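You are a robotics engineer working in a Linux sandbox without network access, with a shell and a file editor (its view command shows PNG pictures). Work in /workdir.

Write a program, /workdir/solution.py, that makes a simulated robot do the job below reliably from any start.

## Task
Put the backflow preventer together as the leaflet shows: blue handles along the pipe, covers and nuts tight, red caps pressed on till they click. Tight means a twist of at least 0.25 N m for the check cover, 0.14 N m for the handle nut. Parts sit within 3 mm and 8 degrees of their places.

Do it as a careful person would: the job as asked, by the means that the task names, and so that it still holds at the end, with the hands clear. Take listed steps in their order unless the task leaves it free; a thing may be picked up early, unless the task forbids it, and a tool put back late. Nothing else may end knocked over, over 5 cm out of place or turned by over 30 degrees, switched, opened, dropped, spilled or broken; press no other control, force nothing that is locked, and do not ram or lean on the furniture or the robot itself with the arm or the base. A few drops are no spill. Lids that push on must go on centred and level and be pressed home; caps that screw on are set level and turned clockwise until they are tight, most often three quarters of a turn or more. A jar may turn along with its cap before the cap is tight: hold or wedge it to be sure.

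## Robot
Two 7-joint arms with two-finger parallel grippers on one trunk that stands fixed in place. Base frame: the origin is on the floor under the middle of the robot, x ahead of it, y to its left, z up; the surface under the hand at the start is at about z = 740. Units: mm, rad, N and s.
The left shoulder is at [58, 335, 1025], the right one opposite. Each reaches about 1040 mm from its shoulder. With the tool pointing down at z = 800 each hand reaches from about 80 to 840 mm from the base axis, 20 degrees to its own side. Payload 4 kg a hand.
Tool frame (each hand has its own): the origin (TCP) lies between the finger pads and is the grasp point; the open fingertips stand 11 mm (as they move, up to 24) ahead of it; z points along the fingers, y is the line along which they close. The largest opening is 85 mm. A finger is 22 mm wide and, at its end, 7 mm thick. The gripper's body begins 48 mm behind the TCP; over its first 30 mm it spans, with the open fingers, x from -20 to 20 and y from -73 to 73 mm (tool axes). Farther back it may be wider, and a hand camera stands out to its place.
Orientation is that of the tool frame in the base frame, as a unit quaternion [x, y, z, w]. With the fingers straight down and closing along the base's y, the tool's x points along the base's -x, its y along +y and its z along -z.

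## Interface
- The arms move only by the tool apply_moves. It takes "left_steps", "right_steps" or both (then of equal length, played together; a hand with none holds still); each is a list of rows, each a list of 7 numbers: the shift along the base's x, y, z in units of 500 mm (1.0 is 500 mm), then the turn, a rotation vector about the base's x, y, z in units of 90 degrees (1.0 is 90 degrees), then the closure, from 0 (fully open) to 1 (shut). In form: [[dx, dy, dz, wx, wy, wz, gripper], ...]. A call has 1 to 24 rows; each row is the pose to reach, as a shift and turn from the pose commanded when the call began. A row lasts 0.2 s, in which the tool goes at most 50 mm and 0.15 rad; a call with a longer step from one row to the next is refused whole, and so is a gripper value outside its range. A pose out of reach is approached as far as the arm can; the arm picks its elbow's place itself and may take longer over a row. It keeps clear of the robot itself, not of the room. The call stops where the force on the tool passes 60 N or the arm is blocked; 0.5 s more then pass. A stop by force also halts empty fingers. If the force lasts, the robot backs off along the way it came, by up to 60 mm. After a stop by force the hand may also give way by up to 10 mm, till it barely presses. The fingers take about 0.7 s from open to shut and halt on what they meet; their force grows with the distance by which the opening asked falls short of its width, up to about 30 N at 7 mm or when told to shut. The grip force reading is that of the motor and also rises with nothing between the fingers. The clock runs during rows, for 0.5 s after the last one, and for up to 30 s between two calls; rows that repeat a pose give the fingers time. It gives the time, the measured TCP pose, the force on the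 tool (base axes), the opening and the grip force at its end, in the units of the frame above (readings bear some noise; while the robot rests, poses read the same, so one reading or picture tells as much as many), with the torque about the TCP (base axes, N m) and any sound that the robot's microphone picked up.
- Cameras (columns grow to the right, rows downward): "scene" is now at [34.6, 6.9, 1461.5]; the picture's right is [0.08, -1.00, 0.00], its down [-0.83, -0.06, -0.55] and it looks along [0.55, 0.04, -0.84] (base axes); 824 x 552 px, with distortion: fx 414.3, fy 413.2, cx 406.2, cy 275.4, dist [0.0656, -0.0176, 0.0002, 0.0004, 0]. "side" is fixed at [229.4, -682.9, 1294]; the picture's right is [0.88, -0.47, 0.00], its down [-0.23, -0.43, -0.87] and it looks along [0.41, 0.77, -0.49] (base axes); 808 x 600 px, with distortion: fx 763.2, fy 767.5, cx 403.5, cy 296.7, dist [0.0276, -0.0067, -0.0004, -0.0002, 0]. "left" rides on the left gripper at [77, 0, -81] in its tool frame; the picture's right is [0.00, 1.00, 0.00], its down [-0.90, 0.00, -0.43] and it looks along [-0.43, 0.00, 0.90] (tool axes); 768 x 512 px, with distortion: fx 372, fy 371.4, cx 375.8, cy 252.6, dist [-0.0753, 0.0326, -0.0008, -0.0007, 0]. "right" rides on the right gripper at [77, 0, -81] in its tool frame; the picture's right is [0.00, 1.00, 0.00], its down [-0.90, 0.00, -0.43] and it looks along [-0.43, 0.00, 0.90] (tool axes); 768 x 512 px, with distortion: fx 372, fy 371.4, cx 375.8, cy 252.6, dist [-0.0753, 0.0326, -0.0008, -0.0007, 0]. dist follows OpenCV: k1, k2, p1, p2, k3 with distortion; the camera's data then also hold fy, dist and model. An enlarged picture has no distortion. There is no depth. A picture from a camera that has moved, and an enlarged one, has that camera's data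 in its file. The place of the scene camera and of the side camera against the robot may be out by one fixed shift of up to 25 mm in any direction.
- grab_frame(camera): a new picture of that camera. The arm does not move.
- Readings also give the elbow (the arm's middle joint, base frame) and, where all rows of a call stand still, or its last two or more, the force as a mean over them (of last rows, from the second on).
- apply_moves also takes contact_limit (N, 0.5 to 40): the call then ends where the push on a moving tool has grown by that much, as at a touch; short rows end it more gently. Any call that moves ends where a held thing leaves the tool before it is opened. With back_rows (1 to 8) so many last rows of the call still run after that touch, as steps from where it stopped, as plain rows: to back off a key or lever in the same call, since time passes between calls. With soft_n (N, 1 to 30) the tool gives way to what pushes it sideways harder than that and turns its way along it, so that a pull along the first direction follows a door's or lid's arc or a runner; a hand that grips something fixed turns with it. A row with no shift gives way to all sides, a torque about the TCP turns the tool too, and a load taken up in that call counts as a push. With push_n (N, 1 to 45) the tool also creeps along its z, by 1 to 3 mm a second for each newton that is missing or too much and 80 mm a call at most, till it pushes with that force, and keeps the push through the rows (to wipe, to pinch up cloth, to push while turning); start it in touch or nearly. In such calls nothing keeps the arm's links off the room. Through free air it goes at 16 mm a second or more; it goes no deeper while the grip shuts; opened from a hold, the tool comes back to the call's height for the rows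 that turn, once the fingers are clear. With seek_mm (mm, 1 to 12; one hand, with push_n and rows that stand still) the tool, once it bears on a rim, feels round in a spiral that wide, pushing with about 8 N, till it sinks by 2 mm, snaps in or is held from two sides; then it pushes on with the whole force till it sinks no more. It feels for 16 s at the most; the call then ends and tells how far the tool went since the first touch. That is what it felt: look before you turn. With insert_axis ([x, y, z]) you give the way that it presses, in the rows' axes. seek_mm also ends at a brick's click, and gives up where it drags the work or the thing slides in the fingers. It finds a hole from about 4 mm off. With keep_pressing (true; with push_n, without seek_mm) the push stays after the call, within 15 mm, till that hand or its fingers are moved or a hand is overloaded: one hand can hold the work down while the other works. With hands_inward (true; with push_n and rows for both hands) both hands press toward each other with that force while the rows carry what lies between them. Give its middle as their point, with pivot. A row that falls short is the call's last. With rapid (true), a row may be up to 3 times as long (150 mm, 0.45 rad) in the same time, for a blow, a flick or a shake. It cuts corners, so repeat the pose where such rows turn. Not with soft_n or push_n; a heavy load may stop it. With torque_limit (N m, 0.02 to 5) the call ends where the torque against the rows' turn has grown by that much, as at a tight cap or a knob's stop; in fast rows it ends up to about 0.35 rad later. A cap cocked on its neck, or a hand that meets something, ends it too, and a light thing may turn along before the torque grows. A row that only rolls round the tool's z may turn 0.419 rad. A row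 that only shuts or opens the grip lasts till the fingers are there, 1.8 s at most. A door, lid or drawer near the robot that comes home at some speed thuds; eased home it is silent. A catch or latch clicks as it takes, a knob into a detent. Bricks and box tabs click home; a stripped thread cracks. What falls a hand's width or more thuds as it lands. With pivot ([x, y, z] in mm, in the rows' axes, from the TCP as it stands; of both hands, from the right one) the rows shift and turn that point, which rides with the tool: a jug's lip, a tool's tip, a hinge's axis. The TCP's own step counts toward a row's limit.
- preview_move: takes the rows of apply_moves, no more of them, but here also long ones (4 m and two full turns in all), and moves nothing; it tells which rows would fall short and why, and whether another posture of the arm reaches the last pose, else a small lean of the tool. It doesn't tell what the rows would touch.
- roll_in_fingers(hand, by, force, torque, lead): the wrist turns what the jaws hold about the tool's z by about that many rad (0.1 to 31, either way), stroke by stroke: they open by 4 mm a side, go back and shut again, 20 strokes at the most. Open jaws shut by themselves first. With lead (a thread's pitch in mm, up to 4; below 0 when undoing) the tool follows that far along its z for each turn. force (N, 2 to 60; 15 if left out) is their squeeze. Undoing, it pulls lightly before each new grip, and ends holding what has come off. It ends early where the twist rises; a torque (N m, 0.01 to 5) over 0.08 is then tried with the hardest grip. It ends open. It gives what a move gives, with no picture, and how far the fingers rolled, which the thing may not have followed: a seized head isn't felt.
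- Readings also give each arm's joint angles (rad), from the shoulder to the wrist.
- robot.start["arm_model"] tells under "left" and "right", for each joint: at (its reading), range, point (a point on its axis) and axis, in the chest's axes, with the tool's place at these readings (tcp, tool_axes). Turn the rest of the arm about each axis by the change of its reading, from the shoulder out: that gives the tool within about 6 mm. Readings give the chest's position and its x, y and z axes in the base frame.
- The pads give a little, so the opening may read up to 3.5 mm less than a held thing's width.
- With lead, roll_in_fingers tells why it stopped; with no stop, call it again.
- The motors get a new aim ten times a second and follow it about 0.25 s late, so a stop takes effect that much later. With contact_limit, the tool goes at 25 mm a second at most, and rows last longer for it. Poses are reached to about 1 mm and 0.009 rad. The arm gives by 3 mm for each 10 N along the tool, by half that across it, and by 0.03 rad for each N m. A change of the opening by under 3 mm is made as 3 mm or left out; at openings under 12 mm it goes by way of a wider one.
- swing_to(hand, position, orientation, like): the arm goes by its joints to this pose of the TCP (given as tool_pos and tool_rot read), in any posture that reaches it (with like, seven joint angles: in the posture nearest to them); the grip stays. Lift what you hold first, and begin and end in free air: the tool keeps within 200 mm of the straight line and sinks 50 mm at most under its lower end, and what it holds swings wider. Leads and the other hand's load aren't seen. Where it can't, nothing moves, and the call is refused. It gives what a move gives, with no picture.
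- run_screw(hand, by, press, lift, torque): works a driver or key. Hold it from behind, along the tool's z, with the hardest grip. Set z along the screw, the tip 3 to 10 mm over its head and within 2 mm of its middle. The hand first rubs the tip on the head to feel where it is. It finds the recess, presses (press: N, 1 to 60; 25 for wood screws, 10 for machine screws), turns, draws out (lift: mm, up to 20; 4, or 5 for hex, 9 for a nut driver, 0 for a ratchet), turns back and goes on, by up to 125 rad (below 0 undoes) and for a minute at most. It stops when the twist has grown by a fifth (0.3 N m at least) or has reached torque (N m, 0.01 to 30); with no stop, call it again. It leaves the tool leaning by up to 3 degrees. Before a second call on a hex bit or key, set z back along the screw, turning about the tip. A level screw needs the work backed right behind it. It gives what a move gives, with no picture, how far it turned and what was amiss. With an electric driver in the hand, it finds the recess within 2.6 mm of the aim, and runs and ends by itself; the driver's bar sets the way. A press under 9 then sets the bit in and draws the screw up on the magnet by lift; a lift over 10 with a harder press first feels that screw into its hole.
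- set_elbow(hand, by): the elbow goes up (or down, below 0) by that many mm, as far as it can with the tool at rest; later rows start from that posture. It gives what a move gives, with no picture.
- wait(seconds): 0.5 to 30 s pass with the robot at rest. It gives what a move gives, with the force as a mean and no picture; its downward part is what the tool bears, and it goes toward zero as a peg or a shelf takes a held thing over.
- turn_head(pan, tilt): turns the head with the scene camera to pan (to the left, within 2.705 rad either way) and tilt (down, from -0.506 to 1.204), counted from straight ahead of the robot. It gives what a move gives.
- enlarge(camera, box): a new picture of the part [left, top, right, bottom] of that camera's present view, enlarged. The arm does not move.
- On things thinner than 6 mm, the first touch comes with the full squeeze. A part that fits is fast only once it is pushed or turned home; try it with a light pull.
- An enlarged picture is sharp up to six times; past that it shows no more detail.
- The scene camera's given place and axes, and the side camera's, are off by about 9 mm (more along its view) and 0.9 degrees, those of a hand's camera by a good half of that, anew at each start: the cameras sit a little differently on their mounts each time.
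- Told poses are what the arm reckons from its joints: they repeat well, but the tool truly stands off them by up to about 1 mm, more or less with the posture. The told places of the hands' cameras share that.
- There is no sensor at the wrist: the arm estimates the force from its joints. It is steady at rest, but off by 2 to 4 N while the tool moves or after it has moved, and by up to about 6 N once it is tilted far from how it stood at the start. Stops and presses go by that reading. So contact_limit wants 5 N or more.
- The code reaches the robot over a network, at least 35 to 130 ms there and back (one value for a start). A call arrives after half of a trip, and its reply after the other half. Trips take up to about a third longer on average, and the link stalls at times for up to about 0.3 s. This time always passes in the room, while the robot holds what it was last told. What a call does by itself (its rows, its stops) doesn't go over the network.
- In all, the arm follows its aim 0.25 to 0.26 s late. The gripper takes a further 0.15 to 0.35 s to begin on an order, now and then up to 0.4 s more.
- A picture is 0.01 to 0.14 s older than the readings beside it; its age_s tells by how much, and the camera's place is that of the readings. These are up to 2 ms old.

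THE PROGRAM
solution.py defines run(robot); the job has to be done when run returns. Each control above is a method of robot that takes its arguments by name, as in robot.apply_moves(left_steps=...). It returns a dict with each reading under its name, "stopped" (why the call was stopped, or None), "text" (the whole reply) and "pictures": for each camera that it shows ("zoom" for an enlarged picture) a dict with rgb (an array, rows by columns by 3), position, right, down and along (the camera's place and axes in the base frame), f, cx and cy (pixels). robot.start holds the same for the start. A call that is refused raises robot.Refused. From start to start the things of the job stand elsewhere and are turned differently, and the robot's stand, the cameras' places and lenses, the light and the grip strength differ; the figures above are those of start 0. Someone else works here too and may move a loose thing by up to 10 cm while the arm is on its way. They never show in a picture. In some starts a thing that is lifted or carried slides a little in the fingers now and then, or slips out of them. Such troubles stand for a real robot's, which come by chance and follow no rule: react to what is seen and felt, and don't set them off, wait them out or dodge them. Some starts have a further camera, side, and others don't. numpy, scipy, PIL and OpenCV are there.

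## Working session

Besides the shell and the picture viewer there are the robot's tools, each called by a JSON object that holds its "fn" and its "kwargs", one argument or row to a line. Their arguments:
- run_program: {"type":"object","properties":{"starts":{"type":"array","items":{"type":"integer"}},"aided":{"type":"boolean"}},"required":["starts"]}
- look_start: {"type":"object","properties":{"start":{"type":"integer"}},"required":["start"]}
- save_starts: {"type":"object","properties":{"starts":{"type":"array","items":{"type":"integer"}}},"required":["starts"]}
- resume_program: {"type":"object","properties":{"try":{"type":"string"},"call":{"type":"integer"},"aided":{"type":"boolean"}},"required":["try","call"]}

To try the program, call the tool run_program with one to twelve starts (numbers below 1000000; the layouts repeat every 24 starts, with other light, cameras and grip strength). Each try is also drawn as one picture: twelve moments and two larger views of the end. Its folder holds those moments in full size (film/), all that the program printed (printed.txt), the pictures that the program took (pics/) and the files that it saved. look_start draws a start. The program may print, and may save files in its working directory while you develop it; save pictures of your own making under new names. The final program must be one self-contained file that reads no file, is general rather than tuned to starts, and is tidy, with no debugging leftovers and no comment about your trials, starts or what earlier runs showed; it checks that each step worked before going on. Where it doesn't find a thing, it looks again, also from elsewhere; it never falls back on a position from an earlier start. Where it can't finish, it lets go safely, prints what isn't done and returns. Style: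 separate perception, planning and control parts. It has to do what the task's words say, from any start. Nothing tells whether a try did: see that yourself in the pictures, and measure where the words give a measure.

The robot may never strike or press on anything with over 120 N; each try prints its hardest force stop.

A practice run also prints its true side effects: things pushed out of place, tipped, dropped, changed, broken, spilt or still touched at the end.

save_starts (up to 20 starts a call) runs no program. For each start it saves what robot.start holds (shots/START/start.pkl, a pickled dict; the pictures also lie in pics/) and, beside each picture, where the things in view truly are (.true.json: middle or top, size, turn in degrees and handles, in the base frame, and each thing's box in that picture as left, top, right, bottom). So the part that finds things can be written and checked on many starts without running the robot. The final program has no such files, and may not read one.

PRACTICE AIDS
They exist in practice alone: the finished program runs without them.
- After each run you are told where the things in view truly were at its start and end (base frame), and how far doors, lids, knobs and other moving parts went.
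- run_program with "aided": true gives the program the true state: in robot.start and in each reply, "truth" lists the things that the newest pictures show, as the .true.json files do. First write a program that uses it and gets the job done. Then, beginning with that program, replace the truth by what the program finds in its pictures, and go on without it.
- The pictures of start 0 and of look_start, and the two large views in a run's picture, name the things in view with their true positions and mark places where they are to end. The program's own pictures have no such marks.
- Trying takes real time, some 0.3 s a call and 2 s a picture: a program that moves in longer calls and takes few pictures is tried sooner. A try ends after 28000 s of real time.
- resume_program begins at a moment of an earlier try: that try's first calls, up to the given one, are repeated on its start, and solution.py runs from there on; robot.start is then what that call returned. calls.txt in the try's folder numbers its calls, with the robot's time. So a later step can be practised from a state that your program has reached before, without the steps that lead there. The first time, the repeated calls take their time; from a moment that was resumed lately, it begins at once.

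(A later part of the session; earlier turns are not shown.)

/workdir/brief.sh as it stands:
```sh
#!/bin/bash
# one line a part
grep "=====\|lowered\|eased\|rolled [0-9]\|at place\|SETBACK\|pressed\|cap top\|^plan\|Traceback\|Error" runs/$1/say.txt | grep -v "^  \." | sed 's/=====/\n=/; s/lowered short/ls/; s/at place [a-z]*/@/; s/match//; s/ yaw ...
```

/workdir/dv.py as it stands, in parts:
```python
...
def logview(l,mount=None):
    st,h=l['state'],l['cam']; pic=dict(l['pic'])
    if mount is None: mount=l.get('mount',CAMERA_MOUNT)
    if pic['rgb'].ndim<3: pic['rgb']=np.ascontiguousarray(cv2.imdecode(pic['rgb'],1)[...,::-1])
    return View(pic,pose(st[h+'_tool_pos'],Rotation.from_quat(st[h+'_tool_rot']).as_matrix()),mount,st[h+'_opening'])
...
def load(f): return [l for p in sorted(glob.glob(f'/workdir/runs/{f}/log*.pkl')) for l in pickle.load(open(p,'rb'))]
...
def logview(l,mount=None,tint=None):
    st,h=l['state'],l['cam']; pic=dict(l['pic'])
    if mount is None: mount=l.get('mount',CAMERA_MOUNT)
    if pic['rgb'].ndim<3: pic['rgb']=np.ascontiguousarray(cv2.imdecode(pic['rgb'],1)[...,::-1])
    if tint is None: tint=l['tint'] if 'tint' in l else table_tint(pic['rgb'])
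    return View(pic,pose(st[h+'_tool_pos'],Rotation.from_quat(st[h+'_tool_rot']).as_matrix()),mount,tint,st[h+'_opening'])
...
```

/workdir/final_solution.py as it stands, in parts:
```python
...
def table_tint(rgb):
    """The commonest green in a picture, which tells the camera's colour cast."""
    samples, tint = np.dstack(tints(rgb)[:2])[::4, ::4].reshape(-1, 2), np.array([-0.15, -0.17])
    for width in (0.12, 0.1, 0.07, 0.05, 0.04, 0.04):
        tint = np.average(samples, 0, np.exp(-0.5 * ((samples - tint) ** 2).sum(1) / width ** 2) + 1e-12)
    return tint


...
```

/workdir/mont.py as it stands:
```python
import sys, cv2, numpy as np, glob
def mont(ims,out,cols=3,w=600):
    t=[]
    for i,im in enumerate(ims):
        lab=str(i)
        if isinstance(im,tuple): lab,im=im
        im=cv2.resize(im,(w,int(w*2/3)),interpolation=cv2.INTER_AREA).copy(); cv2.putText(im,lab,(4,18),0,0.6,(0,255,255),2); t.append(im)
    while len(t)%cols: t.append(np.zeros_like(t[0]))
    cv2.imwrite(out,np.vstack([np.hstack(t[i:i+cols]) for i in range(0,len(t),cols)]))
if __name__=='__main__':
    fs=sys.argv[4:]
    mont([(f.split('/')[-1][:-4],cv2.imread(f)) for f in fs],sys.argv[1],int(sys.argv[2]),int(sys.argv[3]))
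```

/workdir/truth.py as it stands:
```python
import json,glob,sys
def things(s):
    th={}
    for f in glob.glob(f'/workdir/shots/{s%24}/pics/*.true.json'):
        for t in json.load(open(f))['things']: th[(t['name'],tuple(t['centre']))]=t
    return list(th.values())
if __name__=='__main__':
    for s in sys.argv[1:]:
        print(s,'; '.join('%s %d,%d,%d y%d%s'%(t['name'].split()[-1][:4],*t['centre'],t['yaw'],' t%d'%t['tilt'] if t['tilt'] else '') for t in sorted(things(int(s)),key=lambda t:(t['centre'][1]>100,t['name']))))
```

```bash
cd /workdir && ./brief.sh 039_start164 330; python3 truth.py 20
```

```text
cap left (-86, -40) [690. 491. 756.] 160.7 real 199  SETBACK cap Setback the cap has moved 
cap left (0, -40) [691. 492. 757.] 197.0 real 224 SETBACK cap Missing the cap is not where it was seen 
cap left (-86, -40) [629. 465. 758.] 375.9 real 410  ls 1.11 [-0.57 0.12]  @ [-0.52 -0.06 2.18] tilt 0.5 0.68 HOME cap top 73.55 [] cap top 72.15 ['heard: snap']  @ [-0.05 -0.03 1.04] tilt 0.1 0.81 HOME 
cap left (0, -40) [ 659. -135. 757.] 439.3 real 468 plan (10, 11, 7) w 16.8 cost 3.9 lean 10 -> (0, -40) cost 0.6 drop 0.0 lean 10 ls 7.00 [-0.06 -0.49] eased short 0.33  @ [-0.12 -0.09 1.9 ] tilt 0.2 0.71 HOME cap top 73.32 [] cap top 72.32 ['heard: snap']  @ [-0.22 -0.06 1.4 ] tilt 0.2 0.76 HOME 
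cap right (86, -40) [ 735. -256. 754.] 495.2 real 527 plan (-10, 11, 5) w 16.8 cost 3.2 lean 10 -> (86, -40) cost 1.7 drop 0.0 lean 10 ls 0.07 [-0.41 -0.12]  @ [-0.13 -0.19 1.44] tilt 0.4 0.74 HOME cap top 72.72 [] cap top 71.52 ['heard: snap']  @ [ 0.56 -0.36 0.62] tilt 0.4 0.68 HOME 
seat left (-42, 0) [528. 406. 764.] 548.5 real 578 plan (0, 27, 5) w 36 cost 1.7 lean 0 -> (-42, 0) cost 1.0 drop 0.8 lean 0 ls 0.15 [-0.2 -0.14]  @ [0.01 0.05 0.24] tilt 0.2 0.76 HOME 
seat right (42, 0) [527. -71. 765.] 590.0 real 614 SETBACK seat Missing the seat is not where it was seen 
seat left (42, 0) [838. 185. 781.] 645.3 real 671 SETBACK seat Missing the seat is not where it was seen 
seat left (42, 0) [838. 282. 785.] 707.0 real 731 SETBACK seat Missing the seat is not where it was seen 
seat left (42, 0) [886. 318. 767.] 771.9 real 794 SETBACK seat Missing the seat is not where it was seen 
seat left (42, 0) [842. 197. 769.] 828.4 real 857 SETBACK seat Missing the seat is not where it was seen 
seat left (42, 0) [842. 282. 778.] 887.6 real 918 SETBACK seat Missing the seat is not where it was seen 
seat right (42, 0) [530. -71. 765.] 952.8 real 987 SETBACK seat Missing the seat is not where it was seen 
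seat left (42, 0) [843. 295. 760.] 1019.8 real 1052 SETBACK seat Missing the seat is not where it was seen 
seat right (42, 0) [530. -72. 764.] 1083.3 real 1117 SETBACK seat Missing the seat is not where it was seen 
seat right (42, 0) [527. -71. 766.] 1146.0 real 1186 SETBACK seat Missing the seat is not where it was seen 
seat left (42, 0) [844. 127. 764.] 1208.1 real 1251 SETBACK seat Missing the seat is not where it was seen SETBACK seat Missing no seat was found 
seat left (42, 0) [842. 231. 767.] 1315.4 real 1364 SETBACK seat Missing the seat is not where it was seen 
seat left (42, 0) [844. 126. 762.] 1381.7 real 1431 SETBACK seat Missing the seat is not where it was seen 
seat left (42, 0) [842. 282. 778.] 1444.8 real 1494 SETBACK seat Missing the seat is not where it was seen 
poppet left (-42, 0) [460. 411. 763.] 1509.9 real 1558  ls 0.27 [-1.28 0.48]  @ [-0.89 0.27 0.4 ] tilt 0.4 0.66 HOME 
poppet right (42, 0) [ 525. -141. 775.] 1564.3 real 1604  ls -0.64 [-0.04 -0.46]  @ [-0.04 -0.28 -0.82] tilt 0.3 0.83 HOME 
spring left (-42, 0) [470. 486. 756.] 1609.4 real 1641  ls -0.47 [-0.38 0.2 ]  @ [-0.2 -0.3 -0.11] tilt 0.4 0.66 HOME SETBACK spring Missing no spring was found 
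spring left (42, 0) [538. 225. 746.] 1685.4 real 1724 SETBACK spring Setback there is no way to take the spring 
spring right (42, 0) [550. 219. 748.] 1716.6 real 1747 SETBACK spring Missing the spring is not where it was seen 
spring left (42, 0) [692. 543. 757.] 1778.2 real 1807 SETBACK spring Missing the spring is not where it was seen 
spring right (42, 0) [237. 157. 778.] 1847.7 real 1879 SETBACK spring Missing the spring is not where it was seen 
spring left (42, 0) [835. 304. 756.] 1923.8 real 1954 plan (90, 28, 2) w 15.5 cost 57.1 lean 15 -> [380. 360. 741.99] cost 79.1 drop 0.0 lean 75 SETBACK spring Setback the fingers did not close on the spring as planned 
spring left (42, 0) [838. 304. 745.] 1978.0 real 2000 SETBACK spring Missing the spring is not where it was seen 
spring left (42, 0) [845. 35. 765.] 2031.6 real 2060 SETBACK spring Missing the spring is not where it was seen 
spring left (42, 0) [531. 230. 749.] 2087.6 real 2120 SETBACK spring Setback there is no way to take the spring 
spring right (42, 0) [514. 239. 748.] 2119.6 real 2145 SETBACK spring Missing the spring is not where it was seen 
spring left (42, 0) [535. 227. 749.] 2185.3 real 2210 SETBACK spring Setback there is no way to take the spring 
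spring right (42, 0) [553. 218. 746.] 2220.1 real 2237 SETBACK spring Missing the spring is not where it was seen 
spring left (42, 0) [691. 543. 756.] 2282.0 real 2303 SETBACK spring Missing the spring is not where it was seen SETBACK spring Missing no spring was found SETBACK spring Missing no spring was found 
gasket left (42, 0) [ 236. -169. 765.] 2436.4 real 2464 SETBACK gasket Missing the gasket is not where it was seen 
gasket left (-42, 0) [624. 395. 758.] 2508.8 real 2540 plan (0,) w 8.8 cost -11.8 lean 36 -> (-42, 0) cost 8.1 drop 0.0 lean 36 SETBACK gasket Missing the gasket is not in the hand 
gasket left (-42, 0) [633. 395. 757.] 2579.3 real 2622 plan (0,) w 8.8 cost -19.3 lean 6 -> (-42, 0) cost 19.5 drop 14.5 lean 18 ls 0.60 [-0.41 -0.27]  @ [-0.15 0.29 0.7 ] tilt 0.3 0.72 HOME  @ [-0.22 0.34 0.5 ] tilt 0.7 0.75 HOME  @ [-0.24 0.34 0.67] tilt 0.0 0.75 HOME SETBACK gasket Missing no gasket was found 
gasket left (42, 0) [ 233. -203. 761.] 2674.8 real 2742 SETBACK gasket Missing the gasket is not where it was seen 
gasket right (42, 0) [ 652. -513. 759.] 2743.2 real 2815 SETBACK gasket Missing the gasket is not where it was seen 
gasket right (42, 0) [ 662. -502. 768.] 2807.9 real 2878 SETBACK gasket Missing the gasket is not where it was seen 
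gasket left (42, 0) [ 228. -117. 760.] 2876.3 real 2945 SETBACK gasket Missing the gasket is not where it was seen 
gasket left (42, 0) [600. -76. 761.] 2936.5 real 3009 plan (0, 3.1, 2) w 45.2 cost 4.1 lean 0 -> [340. 120. 740.] cost 8.8 drop 0.0 lean 0 
gasket left (42, 0) [340. 120. 744.] 2983.7 real 3056 plan (0,) w 8.8 cost -19.7 lean 0 -> (42, 0) cost 21.7 drop 18.1 lean 0 ls 0.32 [-0.25 -0.57]  @ [-0.29 -0.13 -1.87] tilt 2.8 0.35 no  @ [ 0.37 0.31 -1.38] tilt 4.2 0.34 no  @ [ 0.44 -4.05 0.58] tilt 0.0 0.56 no pressed gasket left -1.33 pressed gasket left -1.50  @ [-0.15 -0
cover left (-42, 0) [602. 531. 768.] 3074.6 real 3149  ls 0.48 [-0.04 0.48] r 7.5 h 77.5 tips 105.21 r 7.5 h 75.7 tips 102.61 r 3.7 h 74.8 tips 102.51  @ [0.23 0.57 0.24] tilt 0.4 0.72 HOME 
cover right (42, 0) [ 595. -150. 767.] 3214.2 real 3413  ls 0.03 [-0.37 -0.42] r 7.5 h 77.5 tips 104.78 r 7.5 h 75.7 tips 103.58 r 3.7 h 74.8 tips 102.48  @ [-0.09 -0.82 -0.01] tilt 0.4 0.00 no  @ [-0.24 -0.71 0.27] tilt 0.3 0.00 no  @ [-0.29 -0.73 0.23] tilt 0.1 0.26 no SETBACK cover Missing the cover is not seen at its place  
handle left (-128, 0) [713. 391. 754.] 3962.8 real 4422  ls 0.27 [-0.38 0.07]  @ [-0.51 -0.12 0.57] tilt 0.9 0.74 HOME 
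handle right (128, 0) [ 734. -167. 753.] 4007.6 real 4474  ls 0.82 [-0.16 -0.02]  @ [-0.34 -0.04 1.54] tilt 1.0 0.76 HOME 
nut left (-128, 0) [692. 545. 762.] 4047.5 real 4527  ls -0.30 [0.58 0.41] r 7.5 h 84.8 tips 85.07 r 7.5 h 83.3 tips 81.57 r 7.5 h 81.8 tips 79.17 r 7.5 h 80.3 tips 79.37 r 7.5 h 78.8 tips 79.37 r 0.2 h 78.4 tips 80.67  @ [-0.11 0.29 0.13] tilt 0.8 0.81 HOME 
nut left (128, 0) [854. 222. 745.] 4295.0 real 5044 SETBACK nut Missing the nut is not where it was seen 
nut left (128, 0) [854. 106. 755.] 4337.4 real 5093 SETBACK nut Missing the nut is not where it was seen 
nut left (128, 0) [851. 181. 748.] 4389.1 real 5149 SETBACK nut Missing the nut is not where it was seen 
nut left (128, 0) [ 221. -155. 753.] 4445.0 real 5208 SETBACK nut Missing the nut is not where it was seen 
nut right (128, 0) [525. 229. 745.] 4506.7 real 5271 SETBACK nut Missing the nut is not where it was seen 
nut left (128, 0) [860. 131. 769.] 4570.7 real 5337 SETBACK nut Missing the nut is not where it was seen 
nut left (128, 0) [851. 164. 747.] 4622.8 real 5392 SETBACK nut Missing the nut is not where it was seen 
nut left (128, 0) [859. 316. 754.] 4678.7 real 5451 SETBACK nut Missing the nut is not where it was seen 
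nut left (128, 0) [852. 203. 749.] 4734.2 real 5517 SETBACK nut Missing the nut is not where it was seen 
nut left (128, 0) [852. 230. 752.] 4790.1 real 5577 SETBACK nut Missing the nut is not where it was seen 
nut right (128, 0) [224. -97. 752.] 4847.1 real 5639 SETBACK nut Missing the nut is not where it was seen 
nut left (128, 0) [844. 148. 765.] 4912.6 real 5705 SETBACK nut Missing the nut is not where it was seen 
nut left (128, 0) [460. 229. 772.] 4970.5 real 5765 SETBACK nut Missing the nut is not where it was seen 
nut left (128, 0) [528. 227. 744.] 5031.2 real 5826 SETBACK nut Missing the nut is not where it was seen 
nut left (128, 0) [853. 296. 755.] 5094.7 real 5889 SETBACK nut Missing the nut is not where it was seen 

20 cove 595,-153,768 y-94; popp 525,-143,776 y-94; seat 530,-73,764 y-94; spri 510,-251,765 y-107; gask 600,-78,761 y-94; nut 654,-232,760 y-94; hand 734,-168,754 y-122; prev 623,169,785 y152; cove 601,528,768 y171; popp 459,410,763 y107; seat 528,406,764 y-126; spri 468,486,756 y102; gask 624,394,761 y-91; nut 692,542,760 y-91; hand 714,389,754 y86; cap 691,491,757 y113
```

```bash
cd /workdir && ./brief.sh 039_start147 700 | tail -22; cat show.py; cat dv.py
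```

```text
poppet left (42, 0) [ 569. -184. 771.] 655.1 real 628 plan (10, 39, 7) w 9 cost 0.8 lean 10 -> (42, 0) cost 2.1 drop 1.2 lean 10 ls -0.02 [-0.54 -0.05]  @ [ 0.01 -0.21 1.66] tilt 0.1 0.74 HOME 
poppet right (-42, 0) [733. -52. 754.] 695.9 real 660 plan (80, 8, 5) w 28.8 cost 13.1 lean 39 -> [380. -40. 741.22] cost 38.0 drop 3.8 lean 70 
poppet right (-42, 0) [380. -36. 770.] 751.3 real 698  ls 0.94 [0.51 0.47]  @ [-0.05 0.17 1.85] tilt 1.8 0.59 HOME 
spring left (-42, 0) [560. 549. 764.] 790.9 real 732  ls -0.14 [ 0.32 -1.1 ]  @ [ 0.26 -0.71 -1.04] tilt 1.3 0.54 HOME 
spring left (42, 0) [484. -68. 755.] 836.6 real 771  ls 0.47 [-0.01 -0.37]  @ [ 0.05 -0.15 0.01] tilt 0.2 0.69 HOME 
gasket left (42, 0) [670. 408. 758.] 877.9 real 808 plan (3.141592653589793,) w 8.8 cost -11.9 lean 36 -> (42, 0) cost 8.3 drop 0.0 lean 36 ls 2.22 [ 1.22 -0.1 ]  @ [-0.59 0.32 0.42] tilt 0.1 0.66 HOME  @ [-0.3 0.65 0.3 ] tilt 0.3 0.76 HOME  @ [-0.36 0.8 0.34] tilt 0.0 0.76 HOME 
gasket right (-42, 0) [ 666. -100. 759.] 938.0 real 870 plan (0,) w 8.8 cost -11.9 lean 36 -> (-42, 0) cost 7.9 drop 0.0 lean 36 ls 1.02 [-0.17 0.04]  @ [-0.32 0.09 0.85] tilt 0.2 0.63 HOME  @ [-0.36 0.03 0.73] tilt 0.9 0.62 HOME  @ [-0.39 0.11 0.93] tilt 0.0 0.62 HOME 
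cover left (42, 0) [670. 483. 766.] 991.5 real 930  ls 6.21 [ 0.68 -0.12] eased short 0.21 r 7.5 h 77.5 tips 106.06 r 7.5 h 75.7 tips 103.16 r 3.2 h 75.0 tips 102.36  @ [-0.43 -0.19 0.2 ] tilt 0.2 0.74 HOME 
cover right (-42, 0) [ 666. -175. 768.] 1144.0 real 1331  ls 13.04 [0.41 0.1 ] eased short 11.63 ls 12.93 [-0.06 0.24] eased short 10.73 ls 12.65 [0.13 0.84] eased short 9.78 ls 12.57 [-0.06 0.65] eased short 7.48 SETBACK cover Setback the cover does not go in  @ [ 0.6 -1.21 -1.04] tilt 2.4 0.01 no  @ [ -3.42 0.4 -16.82] tilt 0.0 0.00 no 
cover left (-42, 0) [380. 0. 759.] 1272.0 real 1595  ls 12.64 [-0.06 0.21] eased short 11.74 ls 12.54 [-0.12 -0.36] eased short 11.55 ls 12.92 [0.14 0.29] eased short 7.03 SETBACK cover Setback the cover has turned in the fingers  @ [-0. -0.2 -1.58] tilt 0.7 0.00 no  @ [ 3.35 -20.88 9.17] tilt 88.4 0.00 no 
cover left (-42, 0) [380. 0. 759.] 1380.0 real 1790  ls 12.94 [ 0.63 -0.34] eased short 12.65 ls 12.81 [-0.48 0.12] eased short 12.31 ls 12.97 [ 0.09 -0.22] eased short 7.18 ls 12.53 [ 0.16 -0.45] eased short 7.15 SETBACK cover Setback the cover does not go in  @ [ 0.1 -0.78 -3.08] tilt 1.2 0.00 no  @ [ 2.6 -20.23 6.41] tilt 88.4 0.00 no 
cover left (-42, 0) [380. -0. 759.] 1503.1 real 2056  ls 13.11 [0.16 0.08] eased short 12.61 ls 12.44 [-0.3 0.44] eased short 12.04 ls 12.63 [-0.62 0.43] eased short 7.13 SETBACK cover Setback the cover has turned in the fingers  @ [-0.11 -0.24 -2.6 ] tilt 0.6 0.00 no  @ [-2.16 2.49 -5.35] tilt 20.5 0.00 no 
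cover left (-42, 0) [381. 0. 759.] 1601.0 real 2246  SETBACK cover Missing stopped in row 8 (left hand): the held thing left the tool; the commanded pose is now the measured one  @ [ 0.4 -0.56 -2.04] tilt 2.1 0.00 no  @ [ -0.51 4.48 -13.18] tilt 0.0 0.00 no 
cover left (-42, 0) [412. 1. 763.] 1685.2 real 2328 plan (-80, 9, 2) w 54 cost 15.9 lean 38 -> [ 380. -120. 754.61] cost 15.9 drop 0.6 lean 47 
cover right (-42, 0) [ 385. -111. 771.] 1729.6 real 2368  ls 13.23 [ 0.47 -0.05] eased short 11.43 ls 12.93 [-0.31 0.39] eased short 11.43 ls 12.62 [-0.06 0.94] eased short 10.43 ls 12.16 [0.23 0.67] eased short 10.98 SETBACK cover Setback the cover does not go in  @ [-0.61 0.4 -0.24] tilt 1.4 0.00 no  @ [-7.31 -1.73 23.75] tilt 149.7 0.00 no 
cover right (-42, 0) [ 461. -120. 759.] 1858.2 real 2663  ls 12.71 [-0.4 0.54] eased short 11.41 ls 13.10 [0.47 0.36] eased short 11.20 ls 12.67 [-0.48 0.29] eased short 10.48 ls 12.58 [-0.51 0.29] eased short 10.10 SETBACK cover Setback the cover does not go in  @ [-0.42 -1. -1.28] tilt 2.2 0.03 no  @ [ 1.99 -18.69 -0.27] tilt 65.0 0.00 no 
handle right (-128, 0) [ 666. -250. 755.] 1980.1 real 2959  ls 0.67 [0.32 0.42]  @ [0.43 0.29 0.92] tilt 1.0 0.73 HOME 
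handle left (128, 0) [669. 558. 753.] 2016.3 real 3005  ls 2.02 [0.96 0.16]  @ [ 0.65 -0.09 1.52] tilt 1.0 0.74 HOME 
nut right (-128, 0) [ 732. -249. 761.] 2055.7 real 3056  ls 0.92 [-0.09 -0.39] r 7.5 h 84.8 tips 86.31 r 7.5 h 83.3 tips 81.91 r 7.5 h 81.8 tips 79.91 r 7.5 h 80.3 tips 79.81 r 7.5 h 78.8 tips 80.01 r 0.2 h 78.4 tips 80.01  @ [0.19 0.21 0.77] tilt 0.7 0.82 HOME 
nut left (128, 0) [801. 411. 751.] 2312.4 real 3660 SETBACK nut Missing the nut is not where it was seen 
nut left (128, 0) [735. 559. 760.] 2373.4 real 3722  ls 0.05 [0.52 0.11] r 7.5 h 84.8 tips 86.78 r 7.5 h 83.3 tips 81.08 r 7.5 h 81.8 tips 79.68 r 7.5 h 80.3 tips 79.78 r 7.5 h 78.8 tips 79.68 r 0.2 h 78.4 tips 80.18  @ [-0.02 -0.2 -0.34] tilt 0.3 0.93 HOME 

"""show RUN n1 n2 ... : logged pictures (by call number) with their fits"""
from dv import *
def picture(l,size=(480,320),raw=False):
    v=logview(l); items=[]
    for f in l.get('fits',[]):
        if 'kind' in f and not raw: items.append((BODY if f['kind']=='body' else KINDS[f['kind']].shape,f['pose']))
    im=cv2.resize(draw(v,items[-2:],1,7),size,interpolation=cv2.INTER_AREA)
    cv2.putText(im,'%d %s'%(l['n'],l['tag']),(4,16),0,.5,(255,255,255),2); cv2.putText(im,'%d %s'%(l['n'],l['tag']),(4,16),0,.5,(0,0,0),1); return im
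if __name__=='__main__':
    L=load(sys.argv[1]); ims=[]
    for a in sys.argv[2:]:
        raw=a.endswith('r'); a=a.rstrip('r')
        lo,hi=(a.split('-')*2)[:2] if '-' in a else (a,a)
        ims+=[picture(l,raw=raw) for l in L if int(lo)<=l['n']<=int(hi)]
    ims+=[ims[0]*0]*(-len(ims)%3)
    cv2.imwrite('tmp/a.png',np.vstack([np.hstack(ims[k:k+3]) for k in range(0,len(ims),3)]))
"""development helpers (new core)"""
import pickle, sys, glob, json, time, os
os.environ['OPENBLAS_NUM_THREADS']='1'
import numpy as np, cv2
from mont import mont
for f in sorted(glob.glob('/workdir/src/[1-9]*.py')): exec(compile(open(f).read(),f,'exec'))
np.set_printoptions(precision=2, suppress=True, linewidth=170)
def logview(l,mount=None):
    st,h=l['state'],l['cam']; pic=dict(l['pic'])
    if mount is None: mount=l.get('mount',CAMERA_MOUNT)
    if pic['rgb'].ndim<3: pic['rgb']=np.ascontiguousarray(cv2.imdecode(pic['rgb'],1)[...,::-1])
    return View(pic,pose(st[h+'_tool_pos'],Rotation.from_quat(st[h+'_tool_rot']).as_matrix()),mount,st[h+'_opening'])
def draw(view,items,scale=1,spacing=5,crop=False):
    im=cv2.resize(view.rgb[...,::-1],None,fx=scale,fy=scale,interpolation=cv2.INTER_CUBIC)
    for k,(shape,T) in enumerate(items):
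        e,s=shape.outline(apply(inverse(T),view.pose[:3,3]),spacing/view.focal[0]/scale)
        P=apply(T,shape.on_edges(e,s)[0]); P=P[apply(inverse(view.pose),P)[:,2]>5]
        for u in (view.project(P)+.5)*scale-.5:
            if abs(u).max()<5000: cv2.circle(im,tuple(int(round(v*16)) for v in u),10,[(0,255,0),(255,0,255),(0,255,255),(255,255,0)][k%4],-1,cv2.LINE_AA,4)
    if crop:
        c=view.project(apply(items[0][1],items[0][0].vertices))*scale; lo,hi=c.min(0),c.max(0); m=(lo+hi)/2; r=max((hi-lo)[1],(hi-lo)[0]/1.5)*.58*crop
        im=cv2.warpAffine(im,np.array([[1,0,-m[0]+1.5*r],[0,1,-m[1]+r]])*(150/r),(450,300),flags=cv2.INTER_CUBIC)
    return im
def load(f): return [l for p in sorted(glob.glob(f'/workdir/runs/{f}/log*.pkl')) for l in pickle.load(open(p,'rb'))]
_tint={}
def logview(l,mount=None,tint=None):
    st,h=l['state'],l['cam']; pic=dict(l['pic'])
    if mount is None: mount=l.get('mount',CAMERA_MOUNT)
    if pic['rgb'].ndim<3: pic['rgb']=np.ascontiguousarray(cv2.imdecode(pic['rgb'],1)[...,::-1])
    if tint is None: tint=l['tint'] if 'tint' in l else table_tint(pic['rgb'])
    return View(pic,pose(st[h+'_tool_pos'],Rotation.from_quat(st[h+'_tool_rot']).as_matrix()),mount,tint,st[h+'_opening'])
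KINDS={k.name:k for k in LEAFLET}
def mapim(m,lo=0,hi=1): return cv2.cvtColor(np.uint8(255*rise(np.float32(m),lo,hi))[::-1,::-1],cv2.COLOR_GRAY2BGR)
```

```bash
cd /workdir && grep -n "inspect\|=====\|stock" runs/039_start164/say.txt | head -40 | cut -c1-520; python3 - <<'E'
from dv import *
L=load('039_start164')
for s in ('left','right'):
    l=[l for l in L if l['cam']==s]; print(s,l[0]['tint'],[table_tint(logview(x).rgb) for x in l[:6]])
E
```

```text
64:stock cover[600. 528. 766.] t0 r0.76; handle[714. 389. 753.] t0 r0.86; handle[ 734. -167.  753.] t0 r0.84; poppet[459. 409. 762.] t0 r0.88; poppet[ 525. -142.  775.] t0 r0.68; cap[690. 491. 756.] t0 r0.72; cap[ 736. -257.  756.] t0 r0.56; cap[ 660. -135.  757.] t0 r0.56; seat[528. 405. 763.] t0 r0.54; seat[843. 294. 760.] t106 r0.31; gasket[624. 394. 757.] t0 r0.56; gasket[ 667. -508.  759.] t58 r0.36; spring[468. 485. 757.] t0 r0.57; spring[846. 312. 753.] t75 r0.25; nut[835. 182. 748.] t75 r0.32; nut[836. 225.
65:===== cap left (-86, -40) [690. 491. 756.] 160.7 real 199
69:inspect cap [690.56 491.54 757.  ] moved [0.29 0.36 1.44] foot 749.0 tilt 0.0 match 0.63 out 0.72
76:===== cap left (0, -40) [691. 492. 757.] 197.0 real 224
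79:inspect cap [690.71 477.9  757.52] moved [  0.15 -13.64   0.52] foot 749.0 tilt 90.7 match 0.00 out 0.00
82:inspect cap [691.18 476.83 759.57] moved [  0.62 -14.71   2.56] foot 749.0 tilt 70.5 match 0.00 out 0.00
100:stock cover[601. 528. 765.] t0 r0.68; cover[ 596. -152.  770.] t0 r0.48; handle[ 734. -167.  754.] t0 r0.78; handle[713. 389. 753.] t0 r0.76; poppet[458. 410. 761.] t0 r0.85; poppet[ 527. -139.  772.] t0 r0.41; cap[628. 464. 756.] t0 r0.73; cap[ 661. -135.  758.] t0 r0.61; cap[ 737. -256.  756.] t0 r0.54; seat[527. 406. 763.] t0 r0.64; seat[839. 275. 779.] t102 r0.30; gasket[623. 394. 758.] t0 r0.50; gasket[226. 111. 758.] t53 r0.30; spring[467. 487. 754.] t0 r0.54; spring[695. 544. 760.] t28 r0.34; nut[832. 22
147:stock cover[602. 529. 768.] t0 r0.72; cover[ 596. -150.  768.] t0 r0.25; handle[714. 390. 754.] t0 r0.75; handle[ 733. -168.  750.] t0 r0.58; poppet[459. 411. 763.] t0 r0.86; poppet[ 527. -138.  770.] t0 r0.39; cap[629. 465. 758.] t0 r0.65; cap[ 735. -256.  754.] t0 r0.41; cap[ 659. -135.  757.] t0 r0.41; seat[528. 406. 764.] t0 r0.56; seat[527. -71. 765.] t8 r0.28; gasket[ 655. -508.  766.] t60 r0.48; gasket[624. 395. 759.] t0 r0.48; spring[469. 486. 754.] t0 r0.50; spring[916. 332. 781.] t60 r0.22; nut[834. 3
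148:===== cap left (-86, -40) [629. 465. 758.] 375.9 real 410
152:inspect cap [628.24 464.79 757.  ] moved [-0.94  0.16 -0.79] foot 749.0 tilt 0.0 match 0.62 out 0.74
186:===== cap left (0, -40) [ 659. -135.  757.] 439.3 real 468
190:inspect cap [ 660.06 -136.16  757.  ] moved [ 1.18 -1.32  0.46] foot 749.0 tilt 0.0 match 0.65 out 0.79
228:===== cap right (86, -40) [ 735. -256.  754.] 495.2 real 527
232:inspect cap [ 736.95 -257.37  757.  ] moved [ 1.9  -0.99  2.79] foot 749.0 tilt 0.0 match 0.68 out 0.71
266:===== seat left (-42, 0) [528. 406. 764.] 548.5 real 578
271:inspect seat [527.86 405.64 764.46] moved [-0.26 -0.5   0.4 ] foot 749.0 tilt 0.0 match 0.77 out 0.49
293:===== seat right (42, 0) [527. -71. 765.] 590.0 real 614
298:inspect seat [530.11 -72.51 764.46] moved [ 2.87 -1.36 -0.8 ] foot 749.0 tilt 0.0 match 0.00 out 0.00
301:inspect seat [530.44 -72.47 764.47] moved [ 3.2  -1.32 -0.79] foot 749.0 tilt 0.1 match 0.00 out 0.00
318:stock cover[602. 529. 767.] t0 r0.74; handle[714. 390. 753.] t0 r0.85; handle[ 734. -167.  752.] t0 r0.58; poppet[459. 411. 762.] t0 r0.92; poppet[ 525. -142.  775.] t0 r0.52; seat[838. 185. 781.] t106 r0.26; gasket[624. 394. 757.] t0 r0.57; gasket[ 664. -500.  770.] t58 r0.34; spring[469. 486. 757.] t3 r0.59; spring[845. 313. 754.] t76 r0.25; nut[832. 252. 755.] t74 r0.26; nut[845. 132. 770.] t64 r0.25;
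320:===== seat left (42, 0) [838. 185. 781.] 645.3 real 671
324:inspect seat [846.16 186.22 775.27] moved [ 7.93  0.88 -5.61] foot 756.7 tilt 92.3 match 0.39 out 0.16
327:inspect seat [846.41 186.66 772.63] moved [ 8.17  1.33 -8.24] foot 754.1 tilt 87.6 match 0.15 out 0.10
343:stock cover[602. 529. 766.] t0 r0.68; cover[ 595. -151.  768.] t0 r0.42; handle[714. 389. 755.] t0 r0.75; handle[ 734. -167.  752.] t0 r0.57; poppet[460. 411. 763.] t0 r0.83; poppet[ 527. -138.  770.] t0 r0.35; seat[838. 282. 785.] t102 r0.33; gasket[624. 395. 760.] t0 r0.51; gasket[227.  38. 760.] t51 r0.38; spring[470. 488. 757.] t3 r0.50; spring[692. 543. 757.] t17 r0.33; nut[866.  11. 754.] t77 r0.25; nut[841.  28. 760.] t74 r0.24;
345:===== seat left (42, 0) [838. 282. 785.] 707.0 real 731
350:inspect seat [853.17 296.23 794.35] moved [15.17 14.06  9.7 ] foot 774.4 tilt 97.9 match 0.30 out 0.18
352:inspect seat [853.   295.63 795.09] moved [15.   13.46 10.44] foot 775.2 tilt 97.7 match 0.32 out 0.23
370:stock cover[602. 529. 767.] t0 r0.74; cover[ 596. -151.  767.] t0 r0.27; handle[714. 390. 754.] t0 r0.79; handle[ 734. -167.  752.] t0 r0.60; poppet[459. 411. 762.] t0 r0.88; poppet[ 526. -141.  774.] t0 r0.44; seat[886. 318. 767.] t81 r0.33; gasket[624. 395. 757.] t0 r0.52; gasket[ 658. -506.  767.] t61 r0.32; spring[469. 487. 756.] t0 r0.54; spring[915. 332. 783.] t61 r0.25; nut[840. 101. 760.] t76 r0.29; nut[834. 309. 744.] t98 r0.24;
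372:===== seat left (42, 0) [886. 318. 767.] 771.9 real 794
376:inspect seat [875.76 307.01 758.19] moved [-10.6  -10.91  -9.11] foot 740.1 tilt 90.4 match 0.30 out 0.34
378:inspect seat [876.82 302.89 780.73] moved [ -9.54 -15.02  13.43] foot 761.7 tilt 93.9 match 0.30 out 0.36
396:stock cover[602. 529. 767.] t0 r0.77; handle[714. 390. 753.] t0 r0.88; handle[ 734. -167.  750.] t0 r0.58; poppet[459. 411. 762.] t0 r0.92; poppet[ 526. -140.  768.] t0 r0.39; seat[842. 197. 769.] t106 r0.28; gasket[624. 394. 757.] t0 r0.58; gasket[ 662. -502.  768.] t58 r0.32; spring[469. 486. 757.] t0 r0.57; spring[847. 313. 753.] t73 r0.22; nut[831. 152. 763.] t74 r0.31; nut[834. 219. 749.] t74 r0.28;
398:===== seat left (42, 0) [842. 197. 769.] 828.4 real 857
402:inspect seat [853.24 196.91 758.25] moved [ 11.74  -0.31 -10.77] foot 739.8 tilt 91.5 match 0.14 out 0.06
404:inspect seat [846.66 193.45 758.42] moved [  5.16  -3.77 -10.6 ] foot 740.0 tilt 91.7 match 0.28 out 0.22
420:stock cover[601. 529. 766.] t0 r0.69; cover[ 596. -151.  768.] t0 r0.42; handle[714. 389. 755.] t0 r0.73; handle[ 733. -167.  753.] t0 r0.61; poppet[460. 411. 763.] t0 r0.83; poppet[ 528. -138.  771.] t2 r0.38; seat[842. 282. 778.] t91 r0.23; gasket[624. 395. 760.] t0 r0.54; gasket[ 226. -212.  752.] t50 r0.27; spring[470. 488. 756.] t2 r0.50; spring[691. 543. 756.] t16 r0.35; nut[839.  37. 766.] t74 r0.25; nut[866.  10. 755.] t78 r0.25;
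422:===== seat left (42, 0) [842. 282. 778.] 887.6 real 918
427:inspect seat [854.17 296.47 792.45] moved [12.33 14.91 14.34] foot 772.3 tilt 99.1 match 0.30 out 0.18
430:inspect seat [854.09 296.14 792.74] moved [12.25 14.59 14.64] foot 772.5 tilt 99.1 match 0.35 out 0.23
448:stock cover[601. 529. 767.] t0 r0.75; cover[ 595. -151.  767.] t0 r0.27; handle[714. 390. 753.] t0 r0.79; handle[ 733. -168.  751.] t0 r0.58; poppet[459. 411. 762.] t0 r0.88; poppet[ 527. -139.  771.] t0 r0.42; seat[530. -71. 765.] t0 r0.28; gasket[624. 395. 757.] t0 r0.51; gasket[ 654. -505.  772.] t60 r0.46; spring[469. 486. 756.] t0 r0.55; spring[841. 218. 784.] t79 r0.24; nut[830. 216. 772.] t79 r0.28; nut[835. 165. 751.] t80 r0.28;
left [-0.15 -0.14] [array([-0.15, -0.12]), array([-0.16, -0.13]), array([-0.16, -0.15]), array([-0.14, -0.17]), array([-0.14, -0.15]), array([-0.14, -0.14])]
right [ 0.02 -0.06] [array([-0.17, -0.13]), array([-0.16, -0.13]), array([-0.17, -0.14]), array([-0.17, -0.15]), array([-0.17, -0.14]), array([-0.17, -0.13])]
```

```bash
cd /workdir && ls runs/039_start164 runs/039_start164/pics | head -30; python3 - <<'E'
from dv import *
import glob
for d in sorted(glob.glob('runs/0[23]*_start*')):
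    if not glob.glob(d+'/log00.pkl'): continue
    L=pickle.load(open(d+'/log00.pkl','rb'))
    out=[]
    for s in ('left','right'):
        l=[l for l in L if l['cam']==s and l['tag']=='survey'][:6]
        if len(l)<6 or 'tint' not in l[0]: continue
        t=np.array([table_tint(logview(x).rgb) for x in l])
        out.append('%s start-med %s sd %s'%(s,l[0]['tint']-np.median(t,0),np.abs(t-np.median(t,0)).max(0)))
    if out: print(d[5:],*out)
E
```

```text
runs/039_start164:
calls.txt
film
film.png
log00.pkl
log01.pkl
log02.pkl
log03.pkl
log04.pkl
log05.pkl
log06.pkl
log07.pkl
log08.pkl
log09.pkl
log10.pkl
log11.pkl
log12.pkl
log13.pkl
log14.pkl
log15.pkl
log16.pkl
log17.pkl
log18.pkl
pics
printed.txt
say.txt
solution.py

runs/039_start164/pics:
000_left.json
037_start100 left start-med [-0. -0.] sd [0.01 0.02] right start-med [0. 0.] sd [0.   0.02]
037_start107 left start-med [-0. -0.] sd [0.01 0.03] right start-med [-0. -0.] sd [0.   0.02]
037_start113 left start-med [-0.   -0.01] sd [0.01 0.03] right start-med [0. 0.] sd [0.01 0.02]
037_start70 left start-med [-0.   -0.01] sd [0.   0.02] right start-med [-0.   -0.01] sd [0.01 0.01]
038_start122 left start-med [ 0.   -0.01] sd [0.01 0.03] right start-med [0.01 0.  ] sd [0.01 0.02]
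038_start126 left start-med [-0.01 -0.  ] sd [0.01 0.02] right start-med [0. 0.] sd [0.01 0.02]
038_start137 left start-med [-0.01  0.  ] sd [0.01 0.03] right start-med [-0.   -0.01] sd [0.01 0.02]
038_start141 left start-med [-0.01  0.  ] sd [0.   0.02] right start-med [ 0. -0.] sd [0.01 0.02]
039_start144 left start-med [-0. -0.] sd [0.01 0.03] right start-med [ 0. -0.] sd [0.01 0.02]
039_start147 left start-med [ 0.   -0.01] sd [0.01 0.03] right start-med [0.01 0.  ] sd [0.01 0.02]
039_start149 left start-med [-0.01  0.  ] sd [0.01 0.02] right start-med [ 0. -0.] sd [0.01 0.01]
039_start152 left start-med [-0.   -0.01] sd [0.01 0.02] right start-med [ 0.   -0.01] sd [0.   0.02]
039_start153 left start-med [-0.01 -0.01] sd [0.01 0.03] right start-med [-0. -0.] sd [0.   0.02]
039_start156 left start-med [-0.01  0.  ] sd [0.   0.01] right start-med [-0.   -0.01] sd [0.   0.02]
039_start163 left start-med [-0. -0.] sd [0.01 0.02] right start-med [0. 0.] sd [0.01 0.01]
039_start164 left start-med [-0.  0.] sd [0.01 0.02] right start-med [0.18 0.08] sd [0.01 0.01]
```

View /workdir/runs/039_start164/pics/000_right.png

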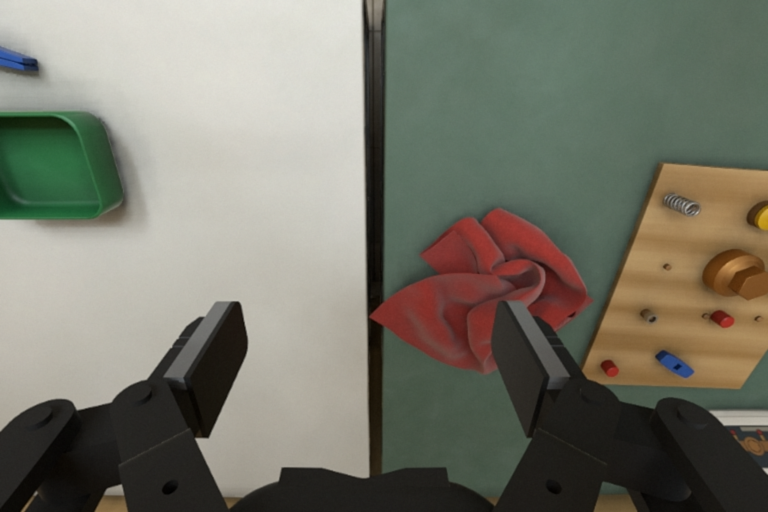

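```bash
cd /workdir && grep -n "===== gasket right" runs/039_start147/say.txt; awk '/===== gasket right/{f=1} /===== cover left \(42/{f=0} f' runs/039_start147/say.txt | cut -c1-260; awk '/===== cover right/{f=1} /SETBACK/{if(f)exit} f' runs/039_start147/say.txt | cut -c1-260 | head -40
```

```text
493:===== gasket right (-42, 0) [ 666. -100.  759.] 938.0 real 870
===== gasket right (-42, 0) [ 666. -100.  759.] 938.0 real 870
  .510 941.9  left_st=14 [399.6, 469.6, 999.9] F[0.4, 0.3, -0.8] T0.0 o60.7/0.1 e1438 q[0.4, -0.1, 1.1, 0.5]
  .511 945.8  right_s=16 [659.5, -111.0, 855.9] F[-0.3, 0.1, -1.5] T-0.3 o40.0/0.1 e1257 q[0.5, -0.5, 1.3, 0.9]
  .513 951.1  right_s=23 [667.1, -108.6, 856.7] F[-0.7, 1.2, -0.8] T-0.25 o40.0/0.1 e1226 q[0.9, -0.9, 1.4, -1.2]
inspect gasket [ 664.9  -100.06  761.03] moved [-0.62 -0.14  2.27] foot 759.1 tilt 0.0 match 0.62 out 0.70
plan (0,) w 8.8 cost -11.9 lean 36 -> (-42, 0) cost 7.9 drop 0.0 lean 36
  .515 957.3  right_s=23 [625.6, -88.3, 813.8] F[-0.9, -2.0, -2.1] T0.09 o14.7/0.0 e1281 q[0.7, -0.2, 0.3, 0.7]
  .516 958.9  right_s=5 [624.8, -88.5, 791.5] F[-0.4, -0.8, -2.9] T0.01 o14.7/0.0 e1264 q[0.7, -0.2, 0.2, 0.7]
last look match 0.54 all 0.60 [-0.05  0.   -0.13]
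  .518 960.3  right_s=3 [624.2, -87.2, 794.2] F[-0.3, -0.9, -3.1] T-0.01 o14.7/0.1 e1265 q[0.7, -0.2, 0.2, 0.7]
  .519 962.1  contact=6.0 right_s=6 [634.8, -90.8, 780.0] F[-0.5, 0.0, -1.7] T-0.07 o14.7/0.0 e1255 q[0.7, -0.2, 0.2, 0.7]
  .520 964.7  contact=5 right_s=10 [634.8, -90.3, 776.1] F[-0.9, -0.4, 2.3] T-0.02 o15.2/0.8 e1252 q[0.7, -0.2, 0.2, 0.7]
  .521 966.3  right_s=2 [636.3, -90.4, 778.4] F[0.5, 0.3, 4.4] T-0.13 o7.9/27.5 e1251 q[0.7, -0.2, 0.2, 0.7]
  .522 968.9  contact=15 right_s=10 [635.0, -90.6, 799.3] F[0.1, 0.3, -1.8] T-0.31 o7.9/27.3 e1268 q[0.7, -0.2, 0.3, 0.7]
load gasket shift [0.45 1.   0.18] turn [ 1.5 -1.4 -2.3] match 0.48
  .524 972.3  right_s=13 [512.4, 138.3, 875.3] F[0.0, 0.5, -2.0] T-0.22 o7.9/27.7 e1301 q[0.8, -0.1, 0.4, 0.7]
body [-0.37  0.66 -0.23] [-0.21 -0.07 -0.  ] z 739.20 seen 0.97 match 0.60
  .526 973.7  right_s=3 [512.9, 139.1, 871.3] F[-0.1, -0.2, -1.9] T-0.17 o7.9/27.6 e1298 q[0.8, -0.1, 0.4, 0.7]
load gasket shift [0.48 0.96 0.23] turn [ 1.6 -1.8 -1.7] match 0.50
body [-0.01  0.01  0.05] [-0.17  0.08 -0.04] z 739.24 seen 0.97 match 0.63
correct [-0.48 -0.49  0.14] [ 0.1  -0.15  0.58]
  .529 975.3  right_s=3 [511.7, 139.0, 871.6] F[-0.3, 0.0, -2.0] T-0.2 o7.9/27.1 e1300 q[0.8, -0.1, 0.4, 0.7]
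  .530 978.7  contact=6.0 right_s=14 [512.2, 138.7, 848.4] F[-1.4, -1.2, 0.7] T-0.18 o7.9/27.6 e1288 q[0.7, -0.1, 0.3, 0.7]
lowered short 1.02 [-0.17  0.04]
  .531 980.1  right_s=2 [512.3, 138.7, 846.3] F[-1.0, -0.5, -2.5] T-0.23 o16.7/0.0 e1286 q[0.7, -0.1, 0.3, 0.7]
  .532 981.9  right_s=6 [494.2, 135.3, 870.1] F[-0.4, -0.5, -2.9] T-0.08 o16.7/0.0 e1303 q[0.8, -0.1, 0.4, 0.7]
cling match 0.10 colour 0.04
  .534 983.7  right_s=2 [494.2, 135.2, 869.9] F[-0.4, -0.4, -2.9] T-0.11 o60.5/0.1 e1303 q[0.8, -0.1, 0.4, 0.7]
  at place gasket [-0.32  0.09  0.85] tilt 0.2 yaw -0 match 0.63 HOME
  .536 986.7  right_s=11 [537.7, 131.7, 925.1] F[-0.9, 0.7, -1.4] T-0.17 o60.5/0.0 e1247 q[0.5, -0.4, 1.5, 0.5]
  .538 991.5  right_s=20 [534.8, 142.3, 926.0] F[-1.0, 0.6, -3.1] T-0.2 o60.5/0.1 e1298 q[0.3, -0.0, 1.2, 2.3]
inspect gasket [543.33 142.54 825.22] moved [-0.4   0.06 -2.07] foot 823.3 tilt 0.0 match 0.62 out 0.47
  at place gasket [-0.36  0.03  0.73] tilt 0.9 yaw 1 match 0.62 HOME
  at place gasket [-0.39  0.11  0.93] tilt 0.0 yaw -8 match 0.62 HOME
===== cover right (-42, 0) [ 666. -175.  768.] 1144.0 real 1331
  .571 1149.7  left_st=24 [399.7, 470.2, 1000.3] F[0.1, -0.5, -1.2] T0.04 o60.7/0.1 e1438 q[0.1, -0.0, 1.1, 0.4]
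  .572 1153.1  right_s=14 [655.0, -183.3, 865.2] F[-1.0, 0.4, -1.4] T-0.34 o40.5/0.1 e1271 q[0.7, -0.6, 1.3, 0.8]
  .574 1158.5  right_s=23 [664.2, -183.7, 866.3] F[0.9, 0.4, -2.0] T-0.16 o40.5/0.0 e1240 q[1.0, -1.1, 1.4, -1.3]
inspect cover [ 664.87 -174.31  768.23] moved [-0.68  0.68  0.45] foot 749.0 tilt 0.1 match 0.74 out 0.56
plan (0, 34, 7) w 31.4 cost 0.1 lean 0 -> (-42, 0) cost 1.1 drop 0.0 lean 0
  .576 1164.0  right_s=19 [664.8, -174.2, 817.6] F[-1.9, 0.2, -1.8] T-0.24 o40.5/0.1 e1229 q[0.8, -0.7, 1.3, 0.2]
last look match 0.67 all 0.72 [ 0.06 -0.06  0.02]
  .578 1165.4  right_s=3 [664.7, -174.1, 817.5] F[-1.9, -0.3, -1.7] T-0.19 o40.5/0.1 e1228 q[0.8, -0.7, 1.3, 0.2]
  .579 1167.6  contact=6.0 right_s=8 [665.2, -174.9, 799.1] F[-0.8, -0.2, -0.5] T-0.22 o40.5/0.0 e1220 q[0.8, -0.7, 1.2, 0.2]
  .580 1169.2  right_s=2 [665.3, -174.8, 799.2] F[-1.0, 0.0, -0.5] T-0.2 o31.9/27.4 e1220 q[0.8, -0.7, 1.2, 0.2]
  .581 1171.8  contact=15 right_s=10 [665.3, -175.1, 825.1] F[0.2, -0.1, -4.3] T-0.39 o31.9/28.0 e1232 q[0.8, -0.7, 1.3, 0.2]
load cover shift [-0.15 -0.13  0.45] turn [ 0.1  0.3 -0.1] match 0.65
  .583 1175.2  right_s=13 [544.7, 142.2, 907.2] F[-1.0, 0.3, -3.7] T-0.32 o31.9/28.3 e1221 q[0.7, -0.6, 1.6, 0.3]
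body [-0.67  0.47  0.59] [-0.1  -0.    0.07] z 739.33 seen 0.74 match 0.60
  .585 1176.6  right_s=3 [543.7, 143.4, 899.9] F[-0.8, 0.6, -3.7] T-0.35 o31.9/28.2 e1218 q[0.7, -0.6, 1.6, 0.3]
load cover shift [-0.08 -0.14  0.26] turn [ 0.1  0.2 -0.1] match 0.78
body [-0.09  0.32  0.03] [-0.16 -0.02  0.02] z 739.36 seen 0.73 match 0.62
correct [ 0.18  0.01 -0.13] [ 0.16 -0.02  0.04]
  .588 1178.2  right_s=3 [543.7, 143.4, 899.8] F[-0.7, 0.5, -3.7] T-0.34 o31.9/27.7 e1218 q[0.7, -0.6, 1.6, 0.3]
  .589 1181.4  contact=6.0 right_s=18 [544.3, 143.7, 882.1] F[-1.3, -0.8, -2.2] T-0.14 o31.9/27.8 e1213 q[0.7, -0.6, 1.5, 0.3] stopped in row 13 (right hand): TOUCH
lowered short 13.04 [0.41 0.1 ]
  .590 1184.8  push_n=6 insert_=[0, 0, -1] pivot=[-0.51, -0.8, -50.4] right_s=14 [543.7, 145.5, 880.7] F[-1.2, 1.6, 2.9] T-0.08 o31.9/27.9 e1216 q[0.6, -0.6, 1.5, 0.3]
eased short 11.63
  .591 1186.2  right_s=4 [544.3, 141.3, 894.0] F[-1.2, -0.8, -4.3] T-0.16 o31.9/27.4 e1216 q[0.6, -0.5, 1.6, 0.3]
  .592 1187.4  right_s=3 [543.6, 142.9, 900.3] F[-0.9, -0.4, -4.3] T-0.33 o31.9/28.0 e1222 q[0.6, -0.6, 1.5, 0.3]
load cover shift [-0.08 -0.16  0.31] turn [ 0.2  0.3 -0.1] match 0.78
body [ 0.1  -0.08  0.04] [-0.15 -0.03 -0.01] z 739.40 seen 0.73 match 0.63
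correct [ 0.38  0.25 -0.44] [-0.11 -0.13  0.11]
  .595 1189.0  right_s=3 [544.7, 143.1, 899.2] F[-1.1, -0.2, -4.1] T-0.34 o31.9/27.7 e1219 q[0.6, -0.6, 1.5, 0.3]
  .596 1192.1  contact=6.0 right_s=17 [543.6, 143.2, 882.1] F[-0.8, -0.1, -3.5] T-0.07 o31.9/28.0 e1220 q[0.6, -0.5, 1.5, 0.3] stopped in row 12 (right hand): TOUCH
lowered short 12.93 [-0.06  0.24]
  .597 1195.5  push_n=6 insert_=[0, 0, -1] pivot=[-0.2, -0.29, -50.46] right_s=14 [543.0, 146.0, 879.9] F[-2.1, 1.1, 3.3] T-0.2 o31.9/28.3 e1219 q[0.6, -0.5, 1.5, 0.3]
eased short 10.73
  .598 1196.9  right_s=4 [545.6, 140.1, 894.7] F[-0.5, 0.2, -4.1] T-0.24 o31.9/28.0 e1219 q[0.6, -0.5, 1.5, 0.3]
  .599 1198.2  right_s=3 [543.1, 143.1, 899.8] F[-0.1, -0.2, -3.0] T-0.34 o31.9/27.7 e1225 q[0.6, -0.5, 1.5, 0.3]
load cover shift [-0.05 -0.2   0.18] turn [0.3 0.3 0.1] match 0.77
body [ 0.01  0.03 -0.08] [-0.16  0.01  0.03] z 739.32 seen 0.72 match 0.63
correct [ 0.81  0.08 -0.15] [-0.14  0.17 -0.08]
  .602 1199.8  right_s=3 [544.2, 143.1, 899.7] F[-0.5, -0.5, -3.4] T-0.22 o31.9/27.0 e1221 q[0.6, -0.5, 1.6, 0.3]
```

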